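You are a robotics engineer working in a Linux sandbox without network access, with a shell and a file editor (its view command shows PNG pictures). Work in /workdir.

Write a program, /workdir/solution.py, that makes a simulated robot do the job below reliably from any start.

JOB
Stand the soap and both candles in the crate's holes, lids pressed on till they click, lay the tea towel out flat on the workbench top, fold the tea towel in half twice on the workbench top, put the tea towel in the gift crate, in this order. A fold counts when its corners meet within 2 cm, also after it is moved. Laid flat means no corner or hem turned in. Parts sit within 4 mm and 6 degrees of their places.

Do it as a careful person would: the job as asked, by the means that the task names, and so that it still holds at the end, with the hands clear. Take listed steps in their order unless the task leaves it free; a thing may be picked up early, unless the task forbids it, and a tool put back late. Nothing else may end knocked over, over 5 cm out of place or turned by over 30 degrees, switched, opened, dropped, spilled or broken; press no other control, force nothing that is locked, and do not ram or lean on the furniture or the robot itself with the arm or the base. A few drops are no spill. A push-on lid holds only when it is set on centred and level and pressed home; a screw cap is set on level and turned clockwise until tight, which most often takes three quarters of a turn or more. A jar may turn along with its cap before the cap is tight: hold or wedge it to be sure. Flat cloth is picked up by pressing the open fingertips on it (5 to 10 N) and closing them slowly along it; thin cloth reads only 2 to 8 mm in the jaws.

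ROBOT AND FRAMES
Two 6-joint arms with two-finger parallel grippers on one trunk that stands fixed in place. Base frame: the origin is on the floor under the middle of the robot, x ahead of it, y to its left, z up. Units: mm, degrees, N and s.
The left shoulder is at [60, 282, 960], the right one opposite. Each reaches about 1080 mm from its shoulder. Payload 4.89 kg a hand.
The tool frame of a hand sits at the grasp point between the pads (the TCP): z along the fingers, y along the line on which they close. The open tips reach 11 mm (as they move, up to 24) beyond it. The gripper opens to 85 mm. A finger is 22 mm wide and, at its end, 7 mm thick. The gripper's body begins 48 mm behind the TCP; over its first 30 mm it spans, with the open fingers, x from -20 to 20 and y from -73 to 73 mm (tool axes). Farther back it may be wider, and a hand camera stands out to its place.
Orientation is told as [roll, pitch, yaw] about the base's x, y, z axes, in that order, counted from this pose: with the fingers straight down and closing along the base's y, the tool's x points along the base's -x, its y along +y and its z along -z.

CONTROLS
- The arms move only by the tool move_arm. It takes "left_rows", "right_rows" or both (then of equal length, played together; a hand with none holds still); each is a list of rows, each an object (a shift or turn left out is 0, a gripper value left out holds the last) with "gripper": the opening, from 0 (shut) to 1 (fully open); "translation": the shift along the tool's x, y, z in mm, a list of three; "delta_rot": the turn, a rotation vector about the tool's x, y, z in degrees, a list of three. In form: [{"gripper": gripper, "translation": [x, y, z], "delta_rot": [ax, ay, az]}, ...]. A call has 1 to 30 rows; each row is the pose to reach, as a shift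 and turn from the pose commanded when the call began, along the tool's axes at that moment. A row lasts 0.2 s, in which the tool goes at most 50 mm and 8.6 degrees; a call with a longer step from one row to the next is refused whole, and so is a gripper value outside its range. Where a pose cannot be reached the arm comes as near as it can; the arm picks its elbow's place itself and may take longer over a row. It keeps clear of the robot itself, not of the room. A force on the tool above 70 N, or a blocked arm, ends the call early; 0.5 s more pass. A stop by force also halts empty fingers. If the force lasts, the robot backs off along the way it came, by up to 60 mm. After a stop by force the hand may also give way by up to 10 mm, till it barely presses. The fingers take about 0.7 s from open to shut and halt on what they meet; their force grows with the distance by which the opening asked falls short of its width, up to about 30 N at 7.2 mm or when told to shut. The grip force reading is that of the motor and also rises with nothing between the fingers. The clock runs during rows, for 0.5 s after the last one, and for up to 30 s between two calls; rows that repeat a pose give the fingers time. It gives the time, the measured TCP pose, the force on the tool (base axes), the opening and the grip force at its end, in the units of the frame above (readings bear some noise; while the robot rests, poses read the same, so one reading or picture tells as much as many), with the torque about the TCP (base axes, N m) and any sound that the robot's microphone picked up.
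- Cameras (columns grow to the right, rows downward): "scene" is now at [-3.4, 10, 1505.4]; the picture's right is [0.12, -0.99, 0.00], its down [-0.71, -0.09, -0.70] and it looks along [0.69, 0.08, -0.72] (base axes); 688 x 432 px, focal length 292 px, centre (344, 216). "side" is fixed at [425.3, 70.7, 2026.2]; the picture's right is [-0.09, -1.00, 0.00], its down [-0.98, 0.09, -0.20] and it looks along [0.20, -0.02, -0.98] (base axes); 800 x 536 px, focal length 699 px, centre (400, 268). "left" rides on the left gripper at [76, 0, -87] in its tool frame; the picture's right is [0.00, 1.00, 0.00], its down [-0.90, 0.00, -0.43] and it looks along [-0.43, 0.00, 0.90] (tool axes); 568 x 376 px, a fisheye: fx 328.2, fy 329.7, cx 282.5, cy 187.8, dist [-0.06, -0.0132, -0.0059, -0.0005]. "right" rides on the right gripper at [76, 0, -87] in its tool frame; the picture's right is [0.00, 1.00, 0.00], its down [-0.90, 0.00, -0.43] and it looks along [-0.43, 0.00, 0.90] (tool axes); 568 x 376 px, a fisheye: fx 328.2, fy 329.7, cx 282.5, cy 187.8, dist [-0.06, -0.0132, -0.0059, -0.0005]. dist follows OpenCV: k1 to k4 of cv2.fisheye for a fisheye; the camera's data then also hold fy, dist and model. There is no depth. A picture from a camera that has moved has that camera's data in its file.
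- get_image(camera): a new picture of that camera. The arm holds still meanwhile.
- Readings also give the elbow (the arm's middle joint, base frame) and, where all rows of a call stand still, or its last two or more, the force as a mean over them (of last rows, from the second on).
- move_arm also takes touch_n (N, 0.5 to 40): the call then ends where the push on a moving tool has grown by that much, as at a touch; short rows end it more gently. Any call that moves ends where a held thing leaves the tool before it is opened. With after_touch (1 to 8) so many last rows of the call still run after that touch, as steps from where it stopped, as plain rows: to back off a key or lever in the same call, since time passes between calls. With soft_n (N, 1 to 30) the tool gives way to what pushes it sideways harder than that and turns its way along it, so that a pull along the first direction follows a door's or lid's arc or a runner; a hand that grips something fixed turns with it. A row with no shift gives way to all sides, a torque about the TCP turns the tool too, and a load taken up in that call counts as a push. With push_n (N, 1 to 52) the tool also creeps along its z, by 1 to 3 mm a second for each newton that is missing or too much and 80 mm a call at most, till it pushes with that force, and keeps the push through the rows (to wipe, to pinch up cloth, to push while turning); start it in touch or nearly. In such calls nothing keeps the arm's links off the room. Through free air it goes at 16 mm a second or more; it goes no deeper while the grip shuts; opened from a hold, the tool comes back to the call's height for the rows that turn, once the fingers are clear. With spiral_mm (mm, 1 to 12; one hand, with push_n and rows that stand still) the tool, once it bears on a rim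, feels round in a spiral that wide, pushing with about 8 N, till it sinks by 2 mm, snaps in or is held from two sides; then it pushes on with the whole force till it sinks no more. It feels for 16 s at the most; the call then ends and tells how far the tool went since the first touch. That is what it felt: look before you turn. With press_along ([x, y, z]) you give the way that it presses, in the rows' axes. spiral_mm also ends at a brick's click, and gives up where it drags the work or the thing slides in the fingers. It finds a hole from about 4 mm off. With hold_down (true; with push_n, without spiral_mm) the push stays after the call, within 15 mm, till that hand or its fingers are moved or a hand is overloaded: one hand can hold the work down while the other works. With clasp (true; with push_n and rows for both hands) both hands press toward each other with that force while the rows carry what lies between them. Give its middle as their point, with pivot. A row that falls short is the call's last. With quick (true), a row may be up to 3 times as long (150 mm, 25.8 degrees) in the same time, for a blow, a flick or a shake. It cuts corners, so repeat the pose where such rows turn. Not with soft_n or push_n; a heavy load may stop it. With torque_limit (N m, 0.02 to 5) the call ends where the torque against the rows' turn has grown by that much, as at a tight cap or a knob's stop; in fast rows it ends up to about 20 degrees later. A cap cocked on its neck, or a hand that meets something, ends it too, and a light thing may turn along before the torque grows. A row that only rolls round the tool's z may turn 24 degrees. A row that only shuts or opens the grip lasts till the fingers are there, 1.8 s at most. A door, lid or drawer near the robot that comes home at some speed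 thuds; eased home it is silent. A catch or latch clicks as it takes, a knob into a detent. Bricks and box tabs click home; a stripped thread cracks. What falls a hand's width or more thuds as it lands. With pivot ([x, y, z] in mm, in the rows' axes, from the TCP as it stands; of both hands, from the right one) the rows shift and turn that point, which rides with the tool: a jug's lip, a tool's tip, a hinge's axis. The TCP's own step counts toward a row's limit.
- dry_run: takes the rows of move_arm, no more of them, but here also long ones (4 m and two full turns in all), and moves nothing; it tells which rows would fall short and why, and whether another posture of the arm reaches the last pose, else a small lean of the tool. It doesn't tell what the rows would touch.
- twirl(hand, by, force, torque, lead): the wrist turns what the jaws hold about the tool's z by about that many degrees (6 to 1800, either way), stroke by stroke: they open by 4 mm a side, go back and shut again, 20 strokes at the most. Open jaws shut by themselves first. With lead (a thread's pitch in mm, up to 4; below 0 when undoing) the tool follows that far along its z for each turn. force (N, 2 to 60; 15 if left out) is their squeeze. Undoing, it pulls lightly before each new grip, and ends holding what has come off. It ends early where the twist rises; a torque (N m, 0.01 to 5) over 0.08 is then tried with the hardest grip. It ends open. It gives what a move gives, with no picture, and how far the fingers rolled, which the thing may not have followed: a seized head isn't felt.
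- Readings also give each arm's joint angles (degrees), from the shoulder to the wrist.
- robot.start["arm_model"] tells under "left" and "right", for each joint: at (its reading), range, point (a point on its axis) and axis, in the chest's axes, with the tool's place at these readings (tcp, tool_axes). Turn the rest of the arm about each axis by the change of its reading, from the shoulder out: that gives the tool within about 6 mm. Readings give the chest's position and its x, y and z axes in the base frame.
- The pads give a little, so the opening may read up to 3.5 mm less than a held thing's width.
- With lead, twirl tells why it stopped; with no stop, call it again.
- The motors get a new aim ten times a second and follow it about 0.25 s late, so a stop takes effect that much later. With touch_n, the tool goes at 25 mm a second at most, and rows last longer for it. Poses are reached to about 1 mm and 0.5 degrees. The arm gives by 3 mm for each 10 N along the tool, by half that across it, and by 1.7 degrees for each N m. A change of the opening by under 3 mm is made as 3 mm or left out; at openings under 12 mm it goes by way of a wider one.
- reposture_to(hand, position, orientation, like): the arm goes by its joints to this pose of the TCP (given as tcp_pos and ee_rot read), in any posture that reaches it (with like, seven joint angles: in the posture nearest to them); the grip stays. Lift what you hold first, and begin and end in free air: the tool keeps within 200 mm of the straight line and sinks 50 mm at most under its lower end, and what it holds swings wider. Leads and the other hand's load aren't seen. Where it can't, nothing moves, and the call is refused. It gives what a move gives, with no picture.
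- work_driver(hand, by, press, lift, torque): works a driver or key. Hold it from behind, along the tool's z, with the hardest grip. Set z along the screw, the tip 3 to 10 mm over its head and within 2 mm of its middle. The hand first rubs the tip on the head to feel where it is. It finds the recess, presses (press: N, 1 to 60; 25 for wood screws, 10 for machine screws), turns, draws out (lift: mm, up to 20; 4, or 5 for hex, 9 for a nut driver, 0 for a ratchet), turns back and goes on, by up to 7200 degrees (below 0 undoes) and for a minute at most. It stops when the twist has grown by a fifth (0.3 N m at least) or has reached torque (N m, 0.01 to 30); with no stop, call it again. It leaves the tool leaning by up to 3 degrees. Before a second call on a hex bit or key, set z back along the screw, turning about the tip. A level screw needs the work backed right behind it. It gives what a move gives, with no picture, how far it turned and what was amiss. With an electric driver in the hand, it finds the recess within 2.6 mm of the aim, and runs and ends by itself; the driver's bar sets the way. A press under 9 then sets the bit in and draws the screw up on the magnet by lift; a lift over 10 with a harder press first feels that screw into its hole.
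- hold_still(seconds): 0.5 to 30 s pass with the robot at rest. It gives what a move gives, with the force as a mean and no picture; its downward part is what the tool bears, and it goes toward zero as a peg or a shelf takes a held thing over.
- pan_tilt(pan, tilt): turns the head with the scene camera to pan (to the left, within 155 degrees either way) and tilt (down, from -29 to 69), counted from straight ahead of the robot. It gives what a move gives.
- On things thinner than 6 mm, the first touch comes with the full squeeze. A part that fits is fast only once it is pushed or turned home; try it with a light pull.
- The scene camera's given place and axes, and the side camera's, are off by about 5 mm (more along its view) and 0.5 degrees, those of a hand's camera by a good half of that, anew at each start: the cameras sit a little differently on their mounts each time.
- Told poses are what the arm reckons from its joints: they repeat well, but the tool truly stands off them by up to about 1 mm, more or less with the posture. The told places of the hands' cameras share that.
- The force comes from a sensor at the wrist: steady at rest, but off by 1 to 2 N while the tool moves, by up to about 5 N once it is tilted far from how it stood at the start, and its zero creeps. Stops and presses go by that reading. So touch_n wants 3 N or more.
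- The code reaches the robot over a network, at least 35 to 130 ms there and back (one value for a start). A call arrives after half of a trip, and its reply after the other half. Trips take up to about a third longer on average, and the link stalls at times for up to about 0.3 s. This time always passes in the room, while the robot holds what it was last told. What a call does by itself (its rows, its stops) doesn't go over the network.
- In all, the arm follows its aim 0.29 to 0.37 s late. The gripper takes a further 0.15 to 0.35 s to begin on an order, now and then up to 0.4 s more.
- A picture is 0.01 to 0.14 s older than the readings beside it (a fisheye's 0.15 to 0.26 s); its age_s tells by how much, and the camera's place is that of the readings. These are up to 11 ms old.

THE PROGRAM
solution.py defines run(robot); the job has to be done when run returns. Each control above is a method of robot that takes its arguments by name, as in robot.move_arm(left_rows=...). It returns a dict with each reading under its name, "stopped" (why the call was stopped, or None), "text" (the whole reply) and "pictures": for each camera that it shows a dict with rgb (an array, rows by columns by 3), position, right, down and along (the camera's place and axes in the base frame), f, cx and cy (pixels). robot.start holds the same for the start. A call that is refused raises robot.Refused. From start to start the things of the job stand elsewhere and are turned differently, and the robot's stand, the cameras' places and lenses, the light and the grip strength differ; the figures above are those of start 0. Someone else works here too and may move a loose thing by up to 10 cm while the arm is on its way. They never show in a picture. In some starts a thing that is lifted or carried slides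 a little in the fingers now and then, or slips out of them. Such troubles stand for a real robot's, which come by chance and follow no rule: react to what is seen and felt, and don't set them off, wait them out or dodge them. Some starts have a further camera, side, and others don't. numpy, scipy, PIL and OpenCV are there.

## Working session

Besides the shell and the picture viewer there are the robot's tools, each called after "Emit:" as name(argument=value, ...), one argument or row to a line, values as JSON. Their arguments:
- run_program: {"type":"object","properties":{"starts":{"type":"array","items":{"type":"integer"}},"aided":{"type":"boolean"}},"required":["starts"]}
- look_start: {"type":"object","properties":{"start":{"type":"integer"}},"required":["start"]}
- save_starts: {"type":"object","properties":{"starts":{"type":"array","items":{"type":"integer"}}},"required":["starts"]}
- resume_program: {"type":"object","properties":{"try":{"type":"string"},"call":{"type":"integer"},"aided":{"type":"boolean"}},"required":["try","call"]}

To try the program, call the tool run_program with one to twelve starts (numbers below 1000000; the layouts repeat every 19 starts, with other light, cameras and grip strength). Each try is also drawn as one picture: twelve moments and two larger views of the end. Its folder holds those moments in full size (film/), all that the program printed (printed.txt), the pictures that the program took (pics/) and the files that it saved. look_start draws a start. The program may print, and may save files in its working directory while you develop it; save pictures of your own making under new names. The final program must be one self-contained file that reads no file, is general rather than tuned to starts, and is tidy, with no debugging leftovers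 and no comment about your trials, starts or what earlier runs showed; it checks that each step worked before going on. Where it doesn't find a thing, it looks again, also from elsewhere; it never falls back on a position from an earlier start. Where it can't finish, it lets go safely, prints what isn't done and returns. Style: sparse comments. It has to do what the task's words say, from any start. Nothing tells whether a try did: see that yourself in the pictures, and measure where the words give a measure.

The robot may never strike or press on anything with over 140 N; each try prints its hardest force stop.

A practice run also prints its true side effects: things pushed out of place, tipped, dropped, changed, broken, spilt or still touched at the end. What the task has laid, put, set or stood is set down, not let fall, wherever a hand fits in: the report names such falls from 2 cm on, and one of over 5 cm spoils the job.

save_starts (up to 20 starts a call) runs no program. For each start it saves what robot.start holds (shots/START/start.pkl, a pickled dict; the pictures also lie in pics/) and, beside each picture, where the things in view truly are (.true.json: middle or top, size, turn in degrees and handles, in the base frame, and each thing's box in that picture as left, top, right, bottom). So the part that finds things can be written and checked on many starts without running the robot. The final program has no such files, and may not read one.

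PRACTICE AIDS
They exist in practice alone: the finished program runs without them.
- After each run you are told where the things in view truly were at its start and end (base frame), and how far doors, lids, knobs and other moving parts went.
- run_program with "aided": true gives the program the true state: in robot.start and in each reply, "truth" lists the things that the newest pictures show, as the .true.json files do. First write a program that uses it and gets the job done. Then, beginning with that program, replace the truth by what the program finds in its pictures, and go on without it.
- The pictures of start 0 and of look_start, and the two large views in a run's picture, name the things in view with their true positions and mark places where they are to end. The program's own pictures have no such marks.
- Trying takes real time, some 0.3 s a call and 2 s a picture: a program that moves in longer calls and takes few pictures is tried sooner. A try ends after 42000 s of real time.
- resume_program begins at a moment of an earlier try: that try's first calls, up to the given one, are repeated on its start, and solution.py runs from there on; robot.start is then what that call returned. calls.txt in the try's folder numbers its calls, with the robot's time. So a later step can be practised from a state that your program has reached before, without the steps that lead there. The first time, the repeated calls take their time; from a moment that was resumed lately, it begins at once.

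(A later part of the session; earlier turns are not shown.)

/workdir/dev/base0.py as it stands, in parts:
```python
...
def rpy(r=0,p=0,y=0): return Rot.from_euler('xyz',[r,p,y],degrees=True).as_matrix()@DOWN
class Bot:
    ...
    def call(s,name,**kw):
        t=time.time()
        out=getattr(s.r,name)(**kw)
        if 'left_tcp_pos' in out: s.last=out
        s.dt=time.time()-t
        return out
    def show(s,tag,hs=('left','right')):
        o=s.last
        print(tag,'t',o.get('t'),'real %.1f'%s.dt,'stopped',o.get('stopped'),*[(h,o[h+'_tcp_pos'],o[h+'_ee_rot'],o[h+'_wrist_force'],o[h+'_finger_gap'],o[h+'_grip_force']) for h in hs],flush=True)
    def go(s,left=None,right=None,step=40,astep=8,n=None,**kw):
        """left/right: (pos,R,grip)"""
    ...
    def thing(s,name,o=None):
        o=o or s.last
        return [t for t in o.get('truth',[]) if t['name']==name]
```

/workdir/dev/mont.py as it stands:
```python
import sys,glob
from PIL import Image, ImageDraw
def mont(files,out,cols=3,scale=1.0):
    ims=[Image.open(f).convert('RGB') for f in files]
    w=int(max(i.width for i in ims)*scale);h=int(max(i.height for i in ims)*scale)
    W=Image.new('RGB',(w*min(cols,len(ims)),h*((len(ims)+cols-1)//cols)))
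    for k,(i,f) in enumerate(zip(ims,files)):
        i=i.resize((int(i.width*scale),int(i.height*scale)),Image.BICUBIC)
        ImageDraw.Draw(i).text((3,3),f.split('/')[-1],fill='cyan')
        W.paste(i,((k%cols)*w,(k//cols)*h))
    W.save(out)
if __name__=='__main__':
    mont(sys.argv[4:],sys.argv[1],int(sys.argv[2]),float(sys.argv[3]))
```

View /workdir/viz/m.png

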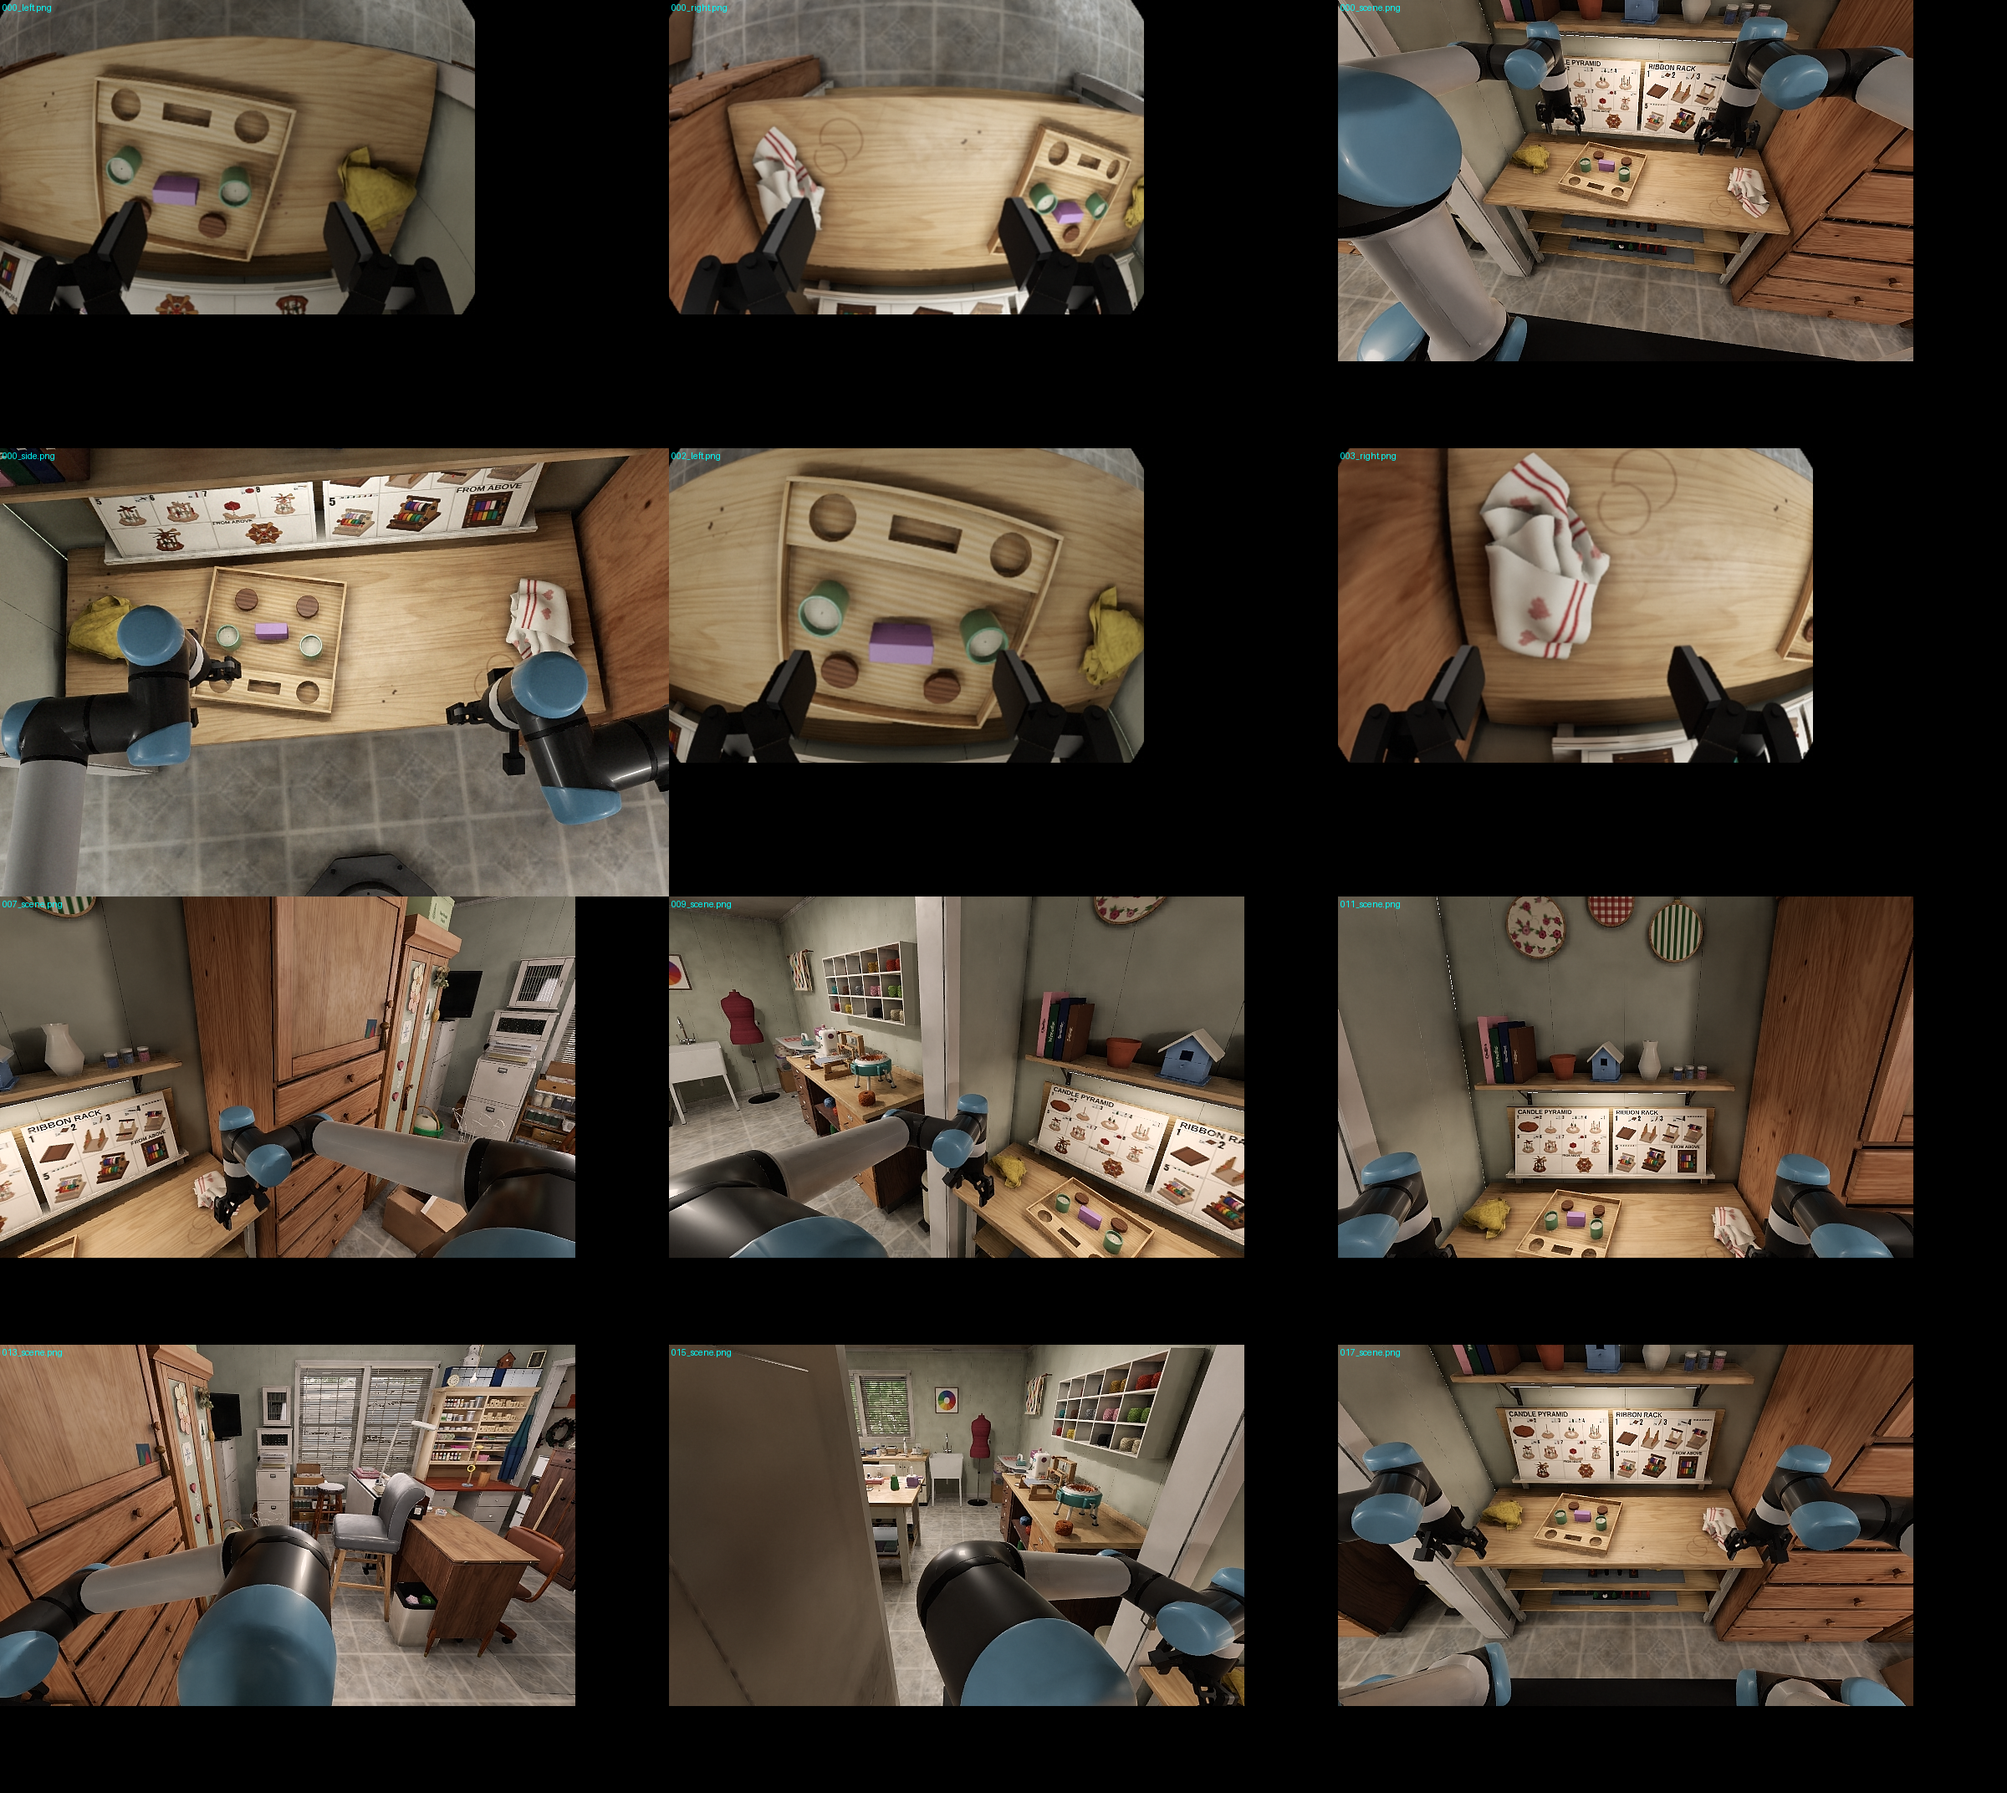

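```bash
cd /workdir; cat > dev/cam.py <<'E'
import json,numpy as np,cv2
def load(path):
    c=json.load(open(path.replace('.png','.json')))
    for k in ('position','right','down','along'): c[k]=np.array(c[k],float)
    c['rgb']=cv2.imread(path)[:,:,::-1].copy()
    return c
def project(c,P):
    d=np.asarray(P,float)-c['position']
    x,y,z=d@c['right'],d@c['down'],d@c['along']
    if c.get('model')=='fisheye':
        r=np.hypot(x,y)+1e-9; th=np.arctan2(r,z); k=c['dist']
        s=th*(1+k[0]*th**2+k[1]*th**4+k[2]*th**6+k[3]*th**8)/r
        return np.stack([c['cx']+c['f']*x*s,c['cy']+c['fy']*y*s],-1)
    return np.stack([c['cx']+c['f']*x/z,c['cy']+c['f']*y/z],-1)
def ray(c,uv):
    uv=np.asarray(uv,float)
    x=(uv[...,0]-c['cx'])/c['f'];y=(uv[...,1]-c['cy'])/c.get('fy',c['f']);z=np.ones_like(x)
    if c.get('model')=='fisheye':
        r=np.hypot(x,y)+1e-9;th=r.copy();k=c['dist']
        for _ in range(12): th=r/(1+k[0]*th**2+k[1]*th**4+k[2]*th**6+k[3]*th**8)
        x,y,z=x/r*np.sin(th),y/r*np.sin(th),np.cos(th)
    d=x[...,None]*c['right']+y[...,None]*c['down']+z[...,None]*c['along']
    return d/np.linalg.norm(d,axis=-1,keepdims=True)
def hit(c,uv,val,ax=2):
    d=ray(c,uv); return c['position']+d*((val-c['position'][ax])/d[...,ax])[...,None]
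def tri(obs):
    A=np.zeros((3,3));b=np.zeros(3)
    for c,uv in obs:
        d=ray(c,uv);M=np.eye(3)-np.outer(d,d);A+=M;b+=M@c['position']
    return np.linalg.solve(A,b)
def ortho(c,x0,x1,y0,y1,z,res=1.0):
    X,Y=np.meshgrid(np.arange(x1,x0,-res),np.arange(y1,y0,-res),indexing='ij')
    uv=project(c,np.stack([X,Y,np.full_like(X,z)],-1)).astype(np.float32)
    return cv2.remap(c['rgb'],uv[...,0],uv[...,1],cv2.INTER_CUBIC)
def save(path,rgb): cv2.imwrite(path,np.ascontiguousarray(rgb[:,:,::-1]))
E
python3 - <<'E'
import sys; sys.path.insert(0,'dev')
from cam import *
def box(im,c,lo,hi,col,S):
    import itertools
    V=np.array(list(itertools.product(*zip(lo,hi))),float)
    for i in range(8):
        for j in range(i):
            if (V[i]!=V[j]).sum()==1:
                P=V[i]+np.linspace(0,1,40)[:,None]*(V[j]-V[i]); P=P[(P-c['position'])@c['along']>50]
                if len(P)>1: cv2.polylines(im,[(project(c,P)*S).astype(np.int32)],False,col,1)
c=load('runs/002_start0/pics/017_scene.png')
print(hit(c,[456,353],0), hit(c,[228,336],0))
ims=[]
for f in ['runs/002_start0/pics/017_scene.png','runs/002_start0/pics/011_scene.png','runs/002_start0/pics/009_scene.png','runs/002_start0/pics/000_side.png']:
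    c=load(f); S=1.45 if 'scene' in f else 1.168
    im=cv2.resize(c['rgb'],None,fx=S,fy=S,interpolation=cv2.INTER_CUBIC)
    box(im,c,[568,-530,710],[1028,650,740],(0,255,0),S)
    box(im,c,[540,-1300,0],[1050,-560,2000],(255,0,0),S)
    box(im,c,[540,680,0],[1050,780,2000],(0,0,255),S)
    box(im,c,[880,-440,1240],[1050,560,1260],(255,255,0),S)
    box(im,c,[940,-400,830],[1050,520,850],(0,255,255),S)
    W=np.zeros((630,1000,3),np.uint8);W[:im.shape[0],:im.shape[1]]=im[:630,:1000];ims.append(W)
save('viz/m.png',np.vstack([np.hstack(ims[:2]),np.hstack(ims[2:])]))
E
```

```text
[ 541.12155953 -555.62537021    0.        ] [624.33069629 600.78405802   0.        ]
```

View /workdir/viz/m.png

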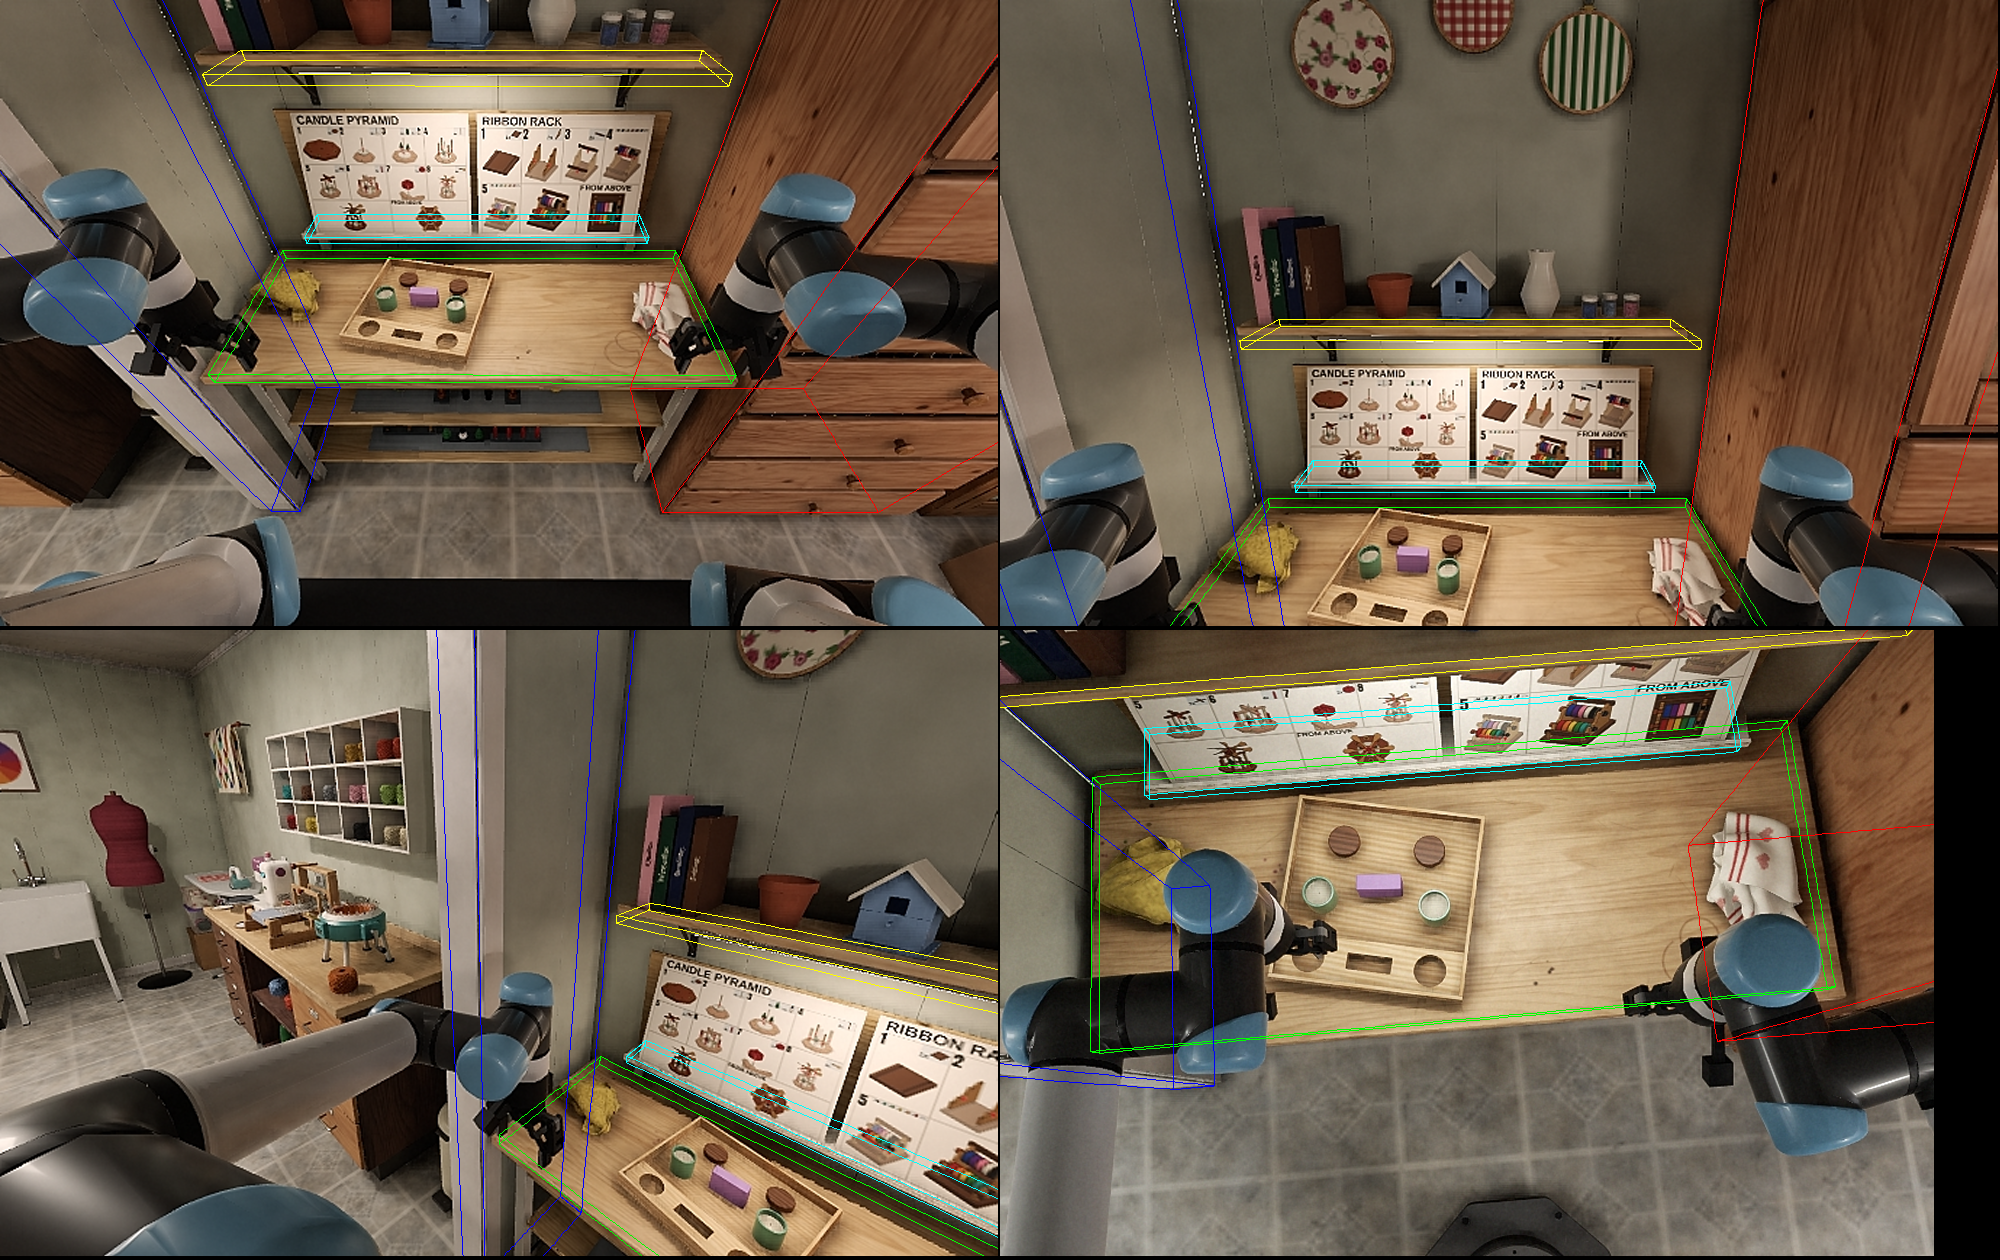

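```bash
cd /workdir; cat > dev/kin.py <<'E'
import numpy as np, math
SIDE={'left':1.0,'right':-1.0}
def arm_points(hand,p,R):
    """Elbow-up posture: joint centres and angles, or None if out of reach."""
    s=SIDE[hand]
    base=np.array([60.0,420.0*s,960.0])
    w3=p-242.0*R[:,2]
    d=w3-base
    rho=math.hypot(d[0],d[1])
    if rho<150: return None
    phi=math.atan2(d[1],d[0])+s*math.asin(134.5/rho)
    u=np.array([math.cos(phi),math.sin(phi),0]); out=s*np.array([-u[1],u[0],0]); up=np.array([0,0,1.0])
    a=np.cross(R[:,2],out)*s
    if np.linalg.norm(a)<0.05: return None
    a/=np.linalg.norm(a)
    w2=w3-100*a
    r,h=(w2-base)@u,w2[2]-base[2]
    L=math.hypot(r,h)
    c=(L*L-425**2-392.2**2)/(2*425*392.2)
    if abs(c)>1: return None
    elbow=math.acos(c)
    lift=math.atan2(h,r)+math.atan2(392.2*math.sin(elbow),425+392.2*c)
    e=base+425*(math.cos(lift)*u+math.sin(lift)*up)
    q1=-s*math.degrees(phi); q2=90-math.degrees(lift); q4=math.degrees(elbow)
    q5=q2+q4+math.degrees(math.atan2(a[2],a@u))
    q6=math.degrees(math.acos(-R[:,2]@out))
    ref=-a
    q7=s*math.degrees(math.atan2(np.cross(ref,R[:,0])@-R[:,2],ref@R[:,0]))
    return dict(q=[q1,q2,q4,q5,q6,q7],base=base,shoulder=base-138*out,e_in=e-138*out,e_out=e-7.5*out,w1=w2+127*out,w2=w2,w3=w3,out=out,a=a)
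def capsules(hand,p,R):
    k=arm_points(hand,p,R)
    if k is None: return None
    o,a,z,x,y=k['out'],k['a'],R[:,2],R[:,0],R[:,1]
    return [(k['shoulder'],k['e_in'],62),(k['e_in']-20*o,k['e_out'],65),(k['e_out'],k['w1'],45),(k['w1']+15*o,k['w2'],47),
            (k['w2']-15*a,k['w3'],47),(k['w3']-15*z,p-130*z,47),
            (p-90*z-48*y,p-90*z+48*y,28),(p-55*z-52*y,p-55*z+52*y,22),(p-105*z+40*x,p-100*z+85*x,27)]
E
python3 - <<'E'
import sys; sys.path.insert(0,'dev')
from cam import *; from kin import *; from base0 import rpy
import pickle
ims=[]
for s in (0,7,14,5):
    st=pickle.load(open(f'shots/{s}/start.pkl','rb'))
    for h in SIDE:
        k=arm_points(h,np.array(st[h+'_tcp_pos']),rpy(*st[h+'_ee_rot'])); print(np.round(k['q'],1),st[h+'_joint angles'],k['e_out'].round(),st[h+'_elbow'])
    c=st['pictures']['side']; im=c['rgb'].copy()
    for h in SIDE:
        m=np.zeros(im.shape[:2],np.uint8)
        for a,b,r in capsules(h,np.array(st[h+'_tcp_pos']),rpy(*st[h+'_ee_rot'])):
            for t in np.linspace(0,1,20):
                P=a+(b-a)*t; cv2.circle(m,tuple(project(c,P).astype(int).tolist()),int(r*c['f']/((P-c['position'])@c['along'])),1,-1)
        cv2.drawContours(im,cv2.findContours(m,cv2.RETR_LIST,cv2.CHAIN_APPROX_NONE)[0],-1,(0,255,0),1)
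    ims.append(im)
save('viz/m.png',np.vstack([np.hstack(ims[:2]),np.hstack(ims[2:])]))
E
```

```text
[1.000e-01 1.290e+01 8.850e+01 1.014e+02 9.000e+01 1.000e-01] [0.2, 12.9, 0.0, 88.5, 101.4, 90.0, 0.2] [ 155.  412. 1374.] [155.1, 413.0, 1373.9]
[12.3  2.8 93.4 96.2 90.1 12.3] [12.4, 2.9, 0.0, 93.3, 96.2, 90.1, 12.3] [  79. -408. 1384.] [79.1, -408.9, 1384.0]
[ 3.9 -0.4 95.7 95.3 90.   3.9] [3.9, -0.4, 0.0, 95.7, 95.3, 90.0, 3.9] [  57.  413. 1385.] [57.2, 413.1, 1385.2]
[ 0.  11.9 81.3 93.2 90.   0. ] [0.1, 12.0, 0.0, 81.2, 93.1, 90.0, 0.1] [ 148. -412. 1376.] [147.8, -413.1, 1376.1]
[  1.   -8.  106.1  98.1  90.    1. ] [1.0, -8.0, 0.0, 106.0, 98.0, 90.0, 1.0] [1.000e+00 4.130e+02 1.381e+03] [1.1, 414.0, 1380.8]
[  9.1  20.4  82.1 102.5  90.    9.2] [9.1, 20.5, 0.0, 82.0, 102.5, 90.0, 9.2] [ 205. -389. 1358.] [205.9, -390.0, 1357.8]
[-5.5 10.4 81.2 91.6 90.  -5.5] [-5.5, 10.5, 0.0, 81.1, 91.6, 90.0, -5.5] [ 137.  420. 1378.] [138.1, 420.0, 1378.3]
[ 13.4  13.8  88.5 102.2  90.   13.4] [13.5, 13.9, 0.0, 88.4, 102.2, 90.0, 13.5] [ 157. -389. 1373.] [156.9, -390.1, 1373.3]
```

View /workdir/viz/m.png

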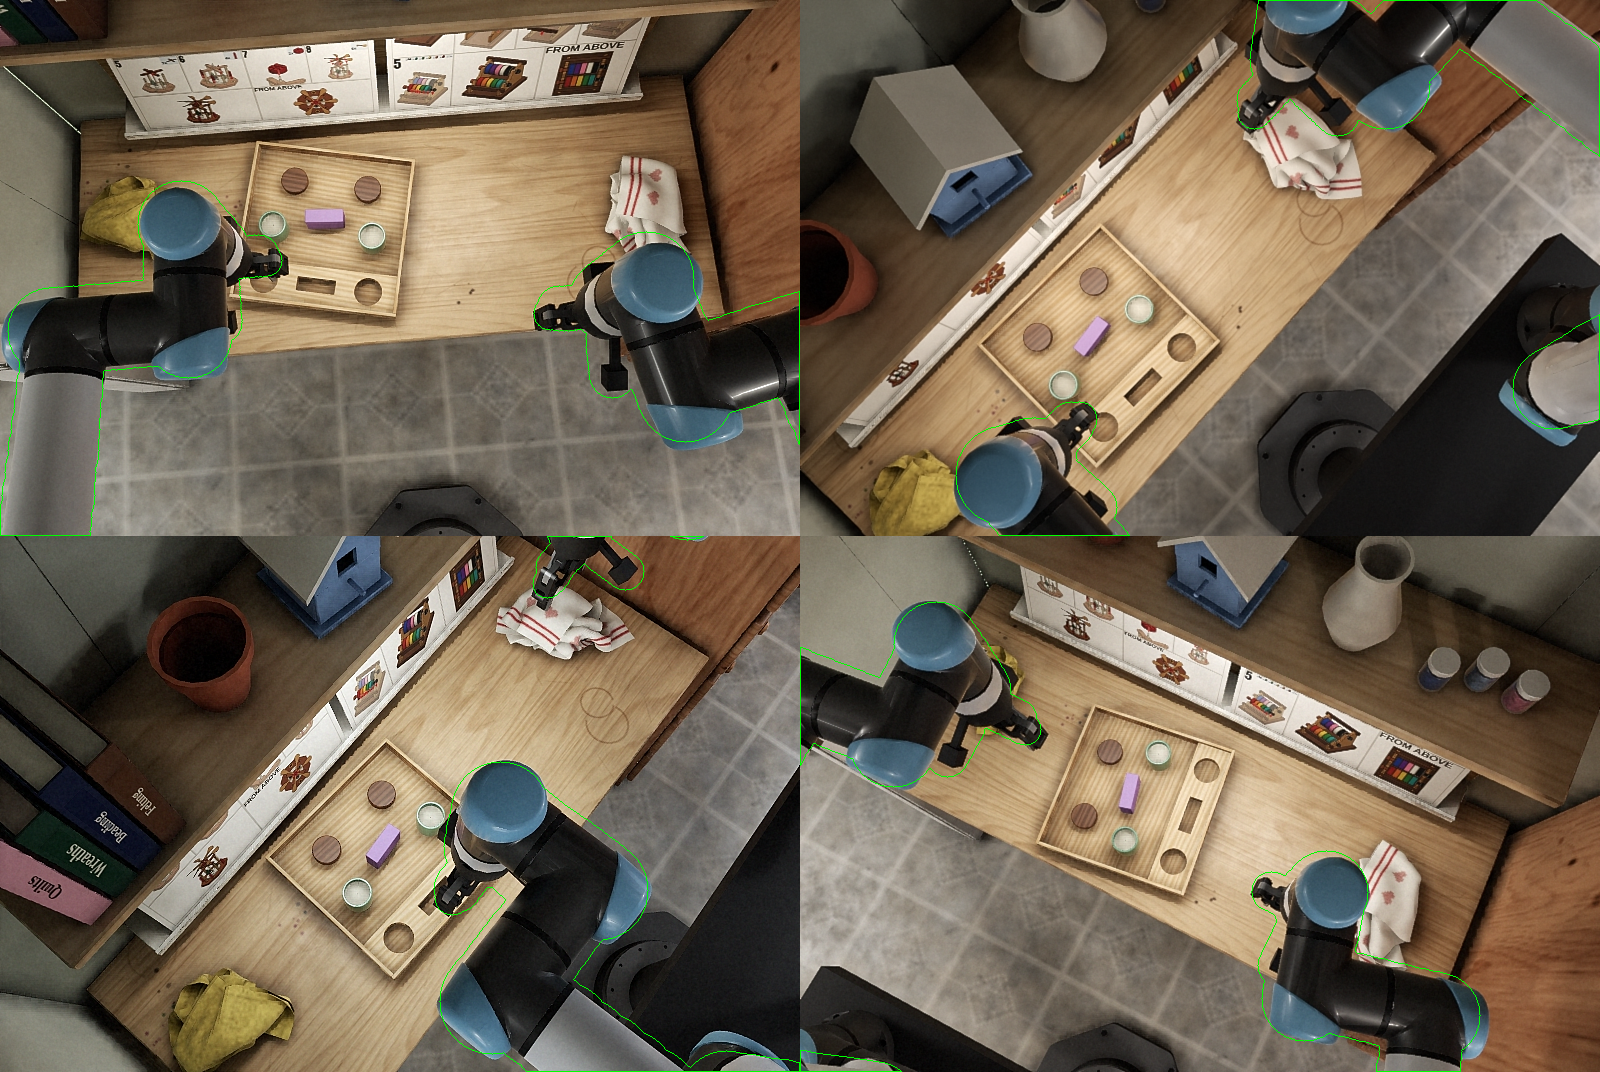

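```bash
cd /workdir; cat dev/base0.py - > solution.py <<'E'

def tw(b,cam='scene'):
    o=b.call('get_image',camera=cam)
    t=b.thing('tea towel',o)
    if t: print('   towel',t[0]['own_corners'],t[0]['lies_open'],t[0]['top_z'])
    return t[0] if t else None
def run(robot):
    b=Bot(robot)
    t=b.thing('tea towel')[0]
    c=np.array(t['own_corners'][3]); m=np.array(t['centre']); d=(m-c)[:2]; d/=np.linalg.norm(d)
    p=c[:2]+22*d
    R=rpy(0,0,0)
    b.go(left=([350,450,1000],rpy(),1),right=([*p,850],R,0.35)); b.show('above',['right'])
    tw(b,'right')
    b.go(right=([*p,775],R,0.35))
    b.go(right=([*p,755],R,0.35),step=2,touch_n=4); b.show('touch',['right'])
    tw(b,'right')
    rows=[dict(gripper=g) for g in [0.35,0.35,0.3,0.25,0.2,0.15,0.1,0.05,0,0,0]]
    b.call('move_arm',right_rows=rows,push_n=7); b.show('pinch',['right'])
    tw(b,'right')
    b.go(right=([*p,820],R,0),step=10); b.show('lift',['right'])
    tw(b,'right')
    b.go(right=([560,-300,1050],R,0),step=30); b.show('lift',['right']); tw(b)
    b.go(right=([560,-260,1330],R,0),step=30); b.show('lift',['right']); tw(b)
    b.call('hold_still',seconds=2); b.show('hold',['right']); tw(b); tw(b,'right')
E
```

```text
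(no output)
```

Emit:
run_program(
  starts=[2],
  aided=true,
)

```text
start 2: the program ran to its end; ended at 20 s after 16 calls; force stops 0; side effects: none; picture: runs/003_start2/film.png
truly, at the start (base frame, mm): green potted candle middle [537.0, 231.0, 770.0], turned -14.0 degrees; green potted candle middle [715.0, 188.0, 770.0], turned -14.0 degrees; purple soap bar middle [620.0, 183.0, 770.0], turned -6.0 degrees; wooden candle lid middle [535.0, 132.0, 756.0], turned -14.0 degrees; wooden candle lid middle [671.0, 99.0, 756.0], turned -14.0 degrees; tea towel middle [647.0, -420.0, 765.0], its own corners [[623.0, -433.0, 741.0], [760.0, -403.0, 741.0], [636.0, -349.0, 777.0], [479.0, -421.0, 741.0]], 18% lying open; workbench top top [648.0, 10.0, 740.0], turned -90.0 degrees; gift crate top [615.0, 164.0, 746.0], turned -14.0 degrees; ribbon rack leaflet middle [851.0, -210.0, 991.0], turned -90.0 degrees; gift crate middle [623.0, 198.0, 756.0], turned -14.0 degrees; candle pyramid leaflet middle [851.0, 230.0, 991.0], turned -90.0 degrees
truly, at the end (base frame, mm): green potted candle middle [537.0, 231.0, 770.0], turned -14.0 degrees; green potted candle middle [715.0, 188.0, 770.0], turned -14.0 degrees; purple soap bar middle [620.0, 183.0, 770.0], turned -6.0 degrees; wooden candle lid middle [535.0, 132.0, 756.0], turned -14.0 degrees; wooden candle lid middle [671.0, 99.0, 756.0], turned -14.0 degrees; tea towel middle [645.0, -421.0, 764.0], its own corners [[623.0, -433.0, 741.0], [760.0, -403.0, 741.0], [635.0, -350.0, 778.0], [470.0, -416.0, 741.0]], 19% lying open; workbench top top [648.0, 10.0, 740.0], turned -90.0 degrees; gift crate top [615.0, 164.0, 746.0], turned -14.0 degrees; yellow baby t-shirt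 middle [678.0, 500.0, 763.0], its own corners (two of the hem, then the upper outer ends) [[734.0, 451.0, 775.0], [582.0, 450.0, 742.0], [664.0, 596.0, 741.0], [753.0, 468.0, 767.0]], the middle of its top edge [745.0, 455.0, 742.0], 25% lying open; gift crate middle [623.0, 198.0, 756.0], turned -14.0 degrees; ribbon rack leaflet middle [851.0, -210.0, 991.0], turned -90.0 degrees
above t 2.5 real 2.2 stopped None ('right', [500.8, -421.1, 850.3], [0.1, 0.0, 0.0], [0.1, 0.1, 0.6], 30.0, 0.2)
   towel [[623.0, -433.0, 741.0], [760.0, -403.0, 741.0], [636.0, -349.0, 777.0], [479.0, -421.0, 741.0]] 0.18 807.0
touch t 5.7 real 5.4 stopped stopped in row 7 (right hand): the force on the tool changed by as much as was asked; the commanded pose now lies on the row's line, as far along as the tool got ('right', [501.5, -421.4, 765.8], [0.0, 0.1, 0.0], [-0.1, -0.6, 1.3], 30.0, 0.5)
   towel [[623.0, -433.0, 741.0], [760.0, -403.0, 741.0], [636.0, -350.0, 777.0], [479.0, -421.0, 741.0]] 0.18 807.0
pinch t 9.9 real 14.7 stopped None ('right', [501.3, -421.1, 766.2], [-0.3, 0.0, 0.0], [-0.4, -0.9, 2.0], 0.0, 32.6)
   towel [[623.0, -433.0, 741.0], [760.0, -403.0, 741.0], [635.0, -350.0, 778.0], [479.0, -419.0, 741.0]] 0.18 806.0
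lift t 11.9 real 5.2 stopped None ('right', [500.8, -420.7, 817.5], [0.2, 0.0, 0.0], [0.0, -0.4, -0.2], 0.0, 31.8)
   towel [[623.0, -433.0, 741.0], [760.0, -403.0, 741.0], [635.0, -350.0, 778.0], [470.0, -416.0, 741.0]] 0.19 806.0
lift t 14.4 real 2.6 stopped None ('right', [560.3, -299.6, 1050.5], [0.1, -0.1, 0.0], [0.2, -0.6, -0.2], 0.0, 32.3)
   towel [[623.0, -433.0, 741.0], [760.0, -403.0, 741.0], [635.0, -350.0, 778.0], [470.0, -416.0, 741.0]] 0.19 806.0
lift t 17.2 real 2.7 stopped None ('right', [559.8, -259.8, 1329.0], [-0.1, 0.1, 0.0], [-0.7, -0.2, 0.3], 0.0, 32.4)
   towel [[623.0, -433.0, 741.0], [760.0, -403.0, 741.0], [635.0, -350.0, 778.0], [470.0, -416.0, 741.0]] 0.19 806.0
hold t 19.8 real 2.5 stopped None ('right', [559.6, -259.9, 1329.0], [-0.1, 0.1, 0.0], [-0.5, -0.1, 0.2], 0.0, 32.5)
   towel [[623.0, -433.0, 741.0], [760.0, -403.0, 741.0], [635.0, -350.0, 778.0], [470.0, -416.0, 741.0]] 0.19 806.0
   towel [[623.0, -433.0, 741.0], [760.0, -403.0, 741.0], [635.0, -350.0, 778.0], [470.0, -416.0, 741.0]] 0.19 806.0
```

```bash
cd /workdir; python3 dev/mont.py viz/m.png 2 1.5 $(ls runs/003_start2/pics/*_right.png | sed -n 2,5p)
```

```text
(no output)
```

View /workdir/viz/m.png

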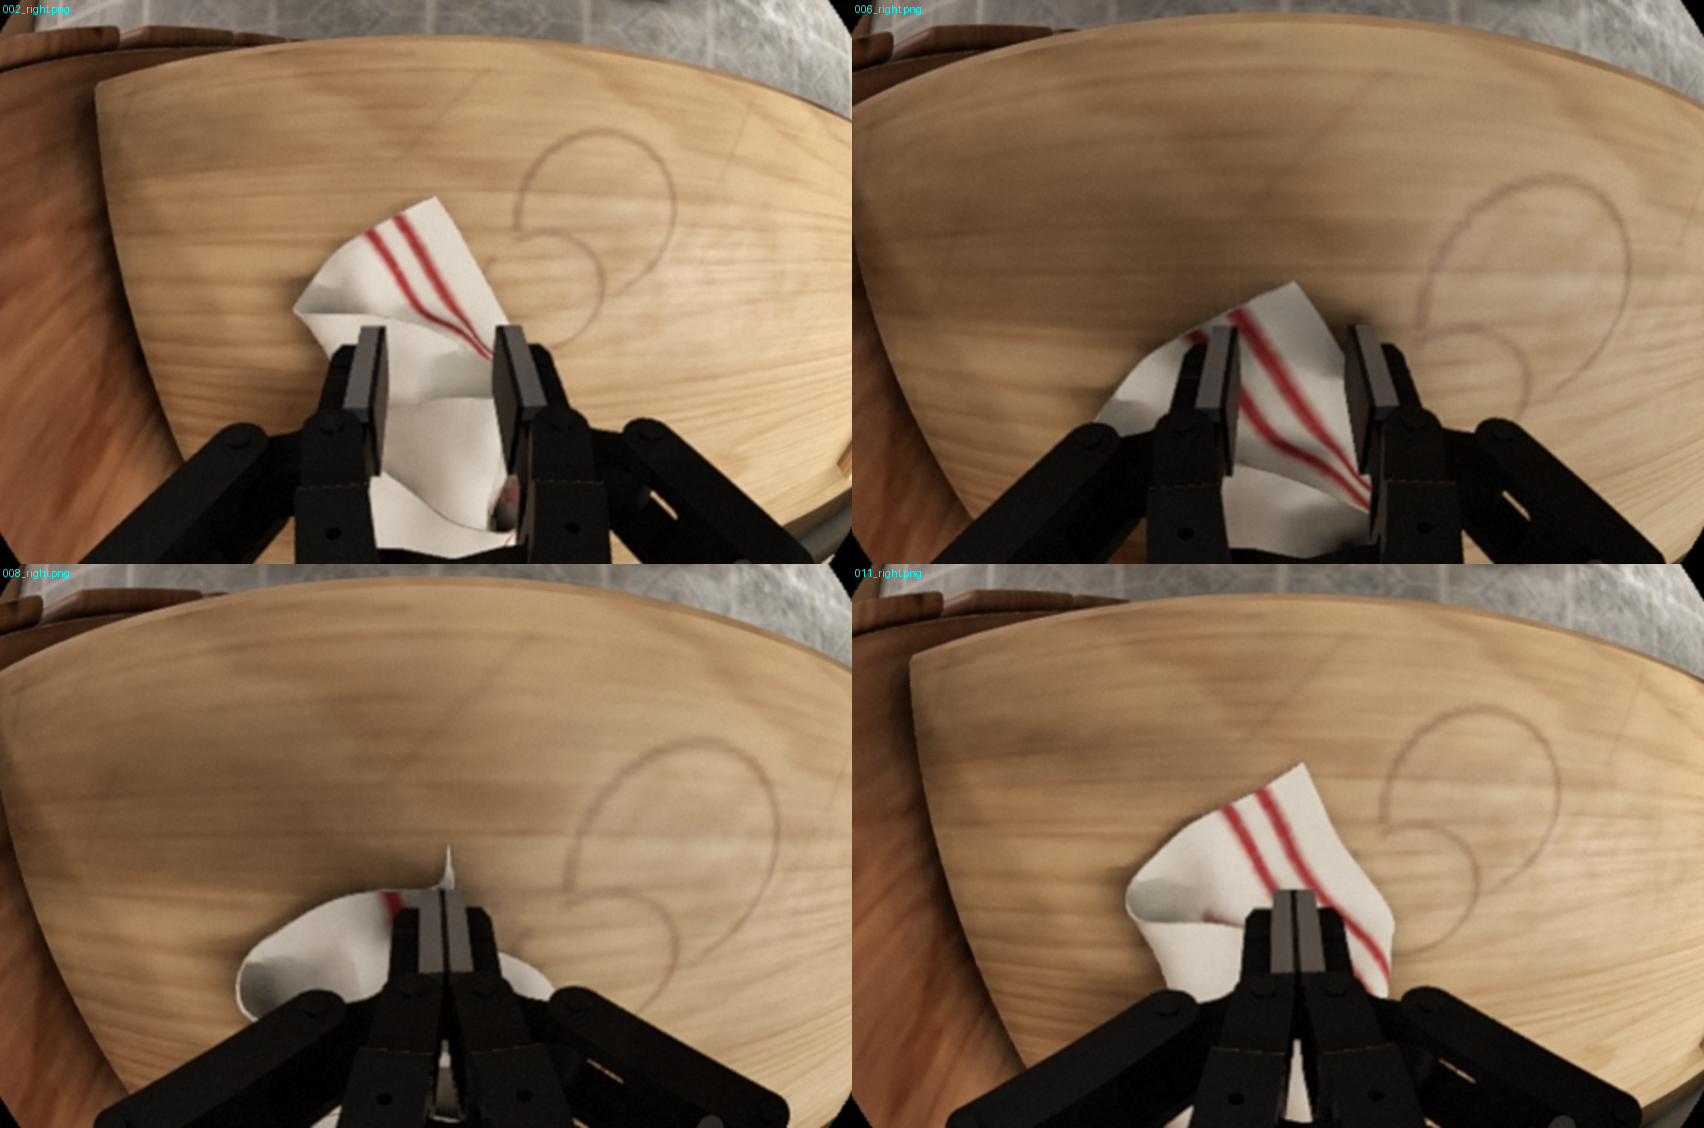

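```bash
cd /workdir; cat dev/base0.py - > solution.py <<'E'

def tw(b,cam='scene'):
    o=b.call('get_image',camera=cam)
    t=b.thing('tea towel',o)
    if t: print('   towel',t[0]['own_corners'],t[0]['lies_open'],t[0]['top_z'])
    return t[0] if t else None
def run(robot):
    b=Bot(robot)
    t=b.thing('tea towel')[0]
    c=np.array(t['own_corners'][3]); a=math.radians(-18); d=np.array([math.cos(a),math.sin(a)])
    p=c[:2]+34*d
    R=rpy(0,0,-18)
    b.go(left=([350,450,1000],rpy(),1),right=([*p,850],R,0.4)); b.show('above',['right'])
    b.go(right=([*p,772],R,0.4))
    b.call('move_arm',right_rows=[dict(gripper=0.4)]*8,push_n=8); b.show('press',['right'])
    tw(b,'right')
    rows=[dict(gripper=g) for g in [0.4,0.4,0.35,0.3,0.25,0.2,0.15,0.1,0.05,0,0,0]]
    b.call('move_arm',right_rows=rows,push_n=8); b.show('pinch',['right'])
    tw(b,'right')
    b.go(right=([*p,820],R,0),step=10); b.show('lift',['right'])
    tw(b,'right')
    b.go(right=([560,-300,1050],R,0),step=30); b.show('lift',['right']); tw(b)
    b.go(right=([560,-260,1330],R,0),step=30); b.show('lift',['right']); tw(b)
    b.call('hold_still',seconds=2); b.show('hold',['right']); tw(b); tw(b,'right')
E
```

```text
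(no output)
```

Emit:
run_program(
  starts=[2],
  aided=true,
)

```text
start 2: the program ran to its end; ended at 22 s after 15 calls; force stops 0; side effects: none; picture: runs/004_start2/film.png
truly, at the start (base frame, mm): green potted candle middle [537.0, 231.0, 770.0], turned -14.0 degrees; green potted candle middle [715.0, 188.0, 770.0], turned -14.0 degrees; purple soap bar middle [620.0, 183.0, 770.0], turned -6.0 degrees; wooden candle lid middle [535.0, 132.0, 756.0], turned -14.0 degrees; wooden candle lid middle [671.0, 99.0, 756.0], turned -14.0 degrees; tea towel middle [647.0, -420.0, 765.0], its own corners [[623.0, -433.0, 741.0], [760.0, -403.0, 741.0], [636.0, -349.0, 777.0], [479.0, -421.0, 741.0]], 18% lying open; workbench top top [648.0, 10.0, 740.0], turned -90.0 degrees; gift crate top [615.0, 164.0, 746.0], turned -14.0 degrees; ribbon rack leaflet middle [851.0, -210.0, 991.0], turned -90.0 degrees; gift crate middle [623.0, 198.0, 756.0], turned -14.0 degrees; candle pyramid leaflet middle [851.0, 230.0, 991.0], turned -90.0 degrees
truly, at the end (base frame, mm): green potted candle middle [537.0, 231.0, 770.0], turned -14.0 degrees; green potted candle middle [715.0, 188.0, 770.0], turned -14.0 degrees; purple soap bar middle [620.0, 183.0, 770.0], turned -6.0 degrees; wooden candle lid middle [535.0, 132.0, 756.0], turned -14.0 degrees; wooden candle lid middle [671.0, 99.0, 756.0], turned -14.0 degrees; tea towel middle [646.0, -422.0, 763.0], its own corners [[623.0, -433.0, 741.0], [760.0, -403.0, 741.0], [632.0, -352.0, 783.0], [472.0, -423.0, 741.0]], 19% lying open; workbench top top [648.0, 10.0, 740.0], turned -90.0 degrees; gift crate top [615.0, 164.0, 746.0], turned -14.0 degrees; yellow baby t-shirt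 middle [678.0, 500.0, 763.0], its own corners (two of the hem, then the upper outer ends) [[734.0, 451.0, 775.0], [582.0, 450.0, 742.0], [664.0, 596.0, 741.0], [753.0, 468.0, 767.0]], the middle of its top edge [745.0, 455.0, 742.0], 25% lying open; gift crate middle [623.0, 198.0, 756.0], turned -14.0 degrees; ribbon rack leaflet middle [851.0, -210.0, 991.0], turned -90.0 degrees
above t 2.5 real 2.2 stopped None ('right', [511.0, -431.3, 850.5], [0.1, 0.1, -17.8], [0.2, 0.3, 0.8], 34.0, 0.1)
press t 5.9 real 9.3 stopped None ('right', [512.1, -431.9, 765.1], [0.0, -0.1, -18.3], [-1.0, -0.4, 8.7], 34.0, 0.0)
   towel [[623.0, -433.0, 741.0], [760.0, -403.0, 741.0], [636.0, -350.0, 777.0], [478.0, -419.0, 741.0]] 0.18 807.0
pinch t 12.1 real 25.3 stopped None ('right', [511.3, -431.6, 766.3], [-0.3, 0.1, -18.3], [-0.4, -0.2, 3.0], 0.0, 32.1)
   towel [[623.0, -433.0, 741.0], [760.0, -403.0, 741.0], [632.0, -352.0, 783.0], [475.0, -424.0, 741.0]] 0.19 806.0
lift t 14.1 real 4.2 stopped None ('right', [510.9, -431.8, 818.0], [0.2, -0.1, -17.8], [-0.1, 0.1, -0.6], 0.0, 31.9)
   towel [[623.0, -433.0, 741.0], [760.0, -403.0, 741.0], [632.0, -352.0, 783.0], [472.0, -423.0, 741.0]] 0.19 806.0
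lift t 16.8 real 2.9 stopped None ('right', [560.2, -299.2, 1049.6], [0.0, -0.2, -18.3], [-0.2, 0.5, -0.5], 0.0, 32.7)
   towel [[623.0, -433.0, 741.0], [760.0, -403.0, 741.0], [632.0, -352.0, 783.0], [472.0, -423.0, 741.0]] 0.19 806.0
lift t 19.6 real 2.7 stopped None ('right', [560.5, -260.8, 1329.4], [0.0, 0.0, -17.8], [0.2, -0.1, 0.3], 0.0, 31.9)
   towel [[623.0, -433.0, 741.0], [760.0, -403.0, 741.0], [632.0, -352.0, 783.0], [472.0, -423.0, 741.0]] 0.19 806.0
hold t 22.2 real 2.1 stopped None ('right', [560.6, -260.8, 1330.4], [0.0, 0.1, -17.8], [0.4, 0.0, 0.0], 0.0, 32.5)
   towel [[623.0, -433.0, 741.0], [760.0, -403.0, 741.0], [632.0, -352.0, 783.0], [472.0, -423.0, 741.0]] 0.19 806.0
   towel [[623.0, -433.0, 741.0], [760.0, -403.0, 741.0], [632.0, -352.0, 783.0], [472.0, -423.0, 741.0]] 0.19 806.0
```

```bash
cd /workdir; python3 dev/mont.py viz/m.png 2 1.5 $(ls runs/004_start2/pics/*_right.png | sed -n 2,4p) runs/004_start2/film/04*.png; ls runs/004_start2/film
```

```text
00_0s.png
01_6s.png
02_6s.png
03_12s.png
04_12s.png
05_17s.png
06_17s.png
07_20s.png
08_20s.png
09_22s.png
10_22s.png
11_22s.png
```

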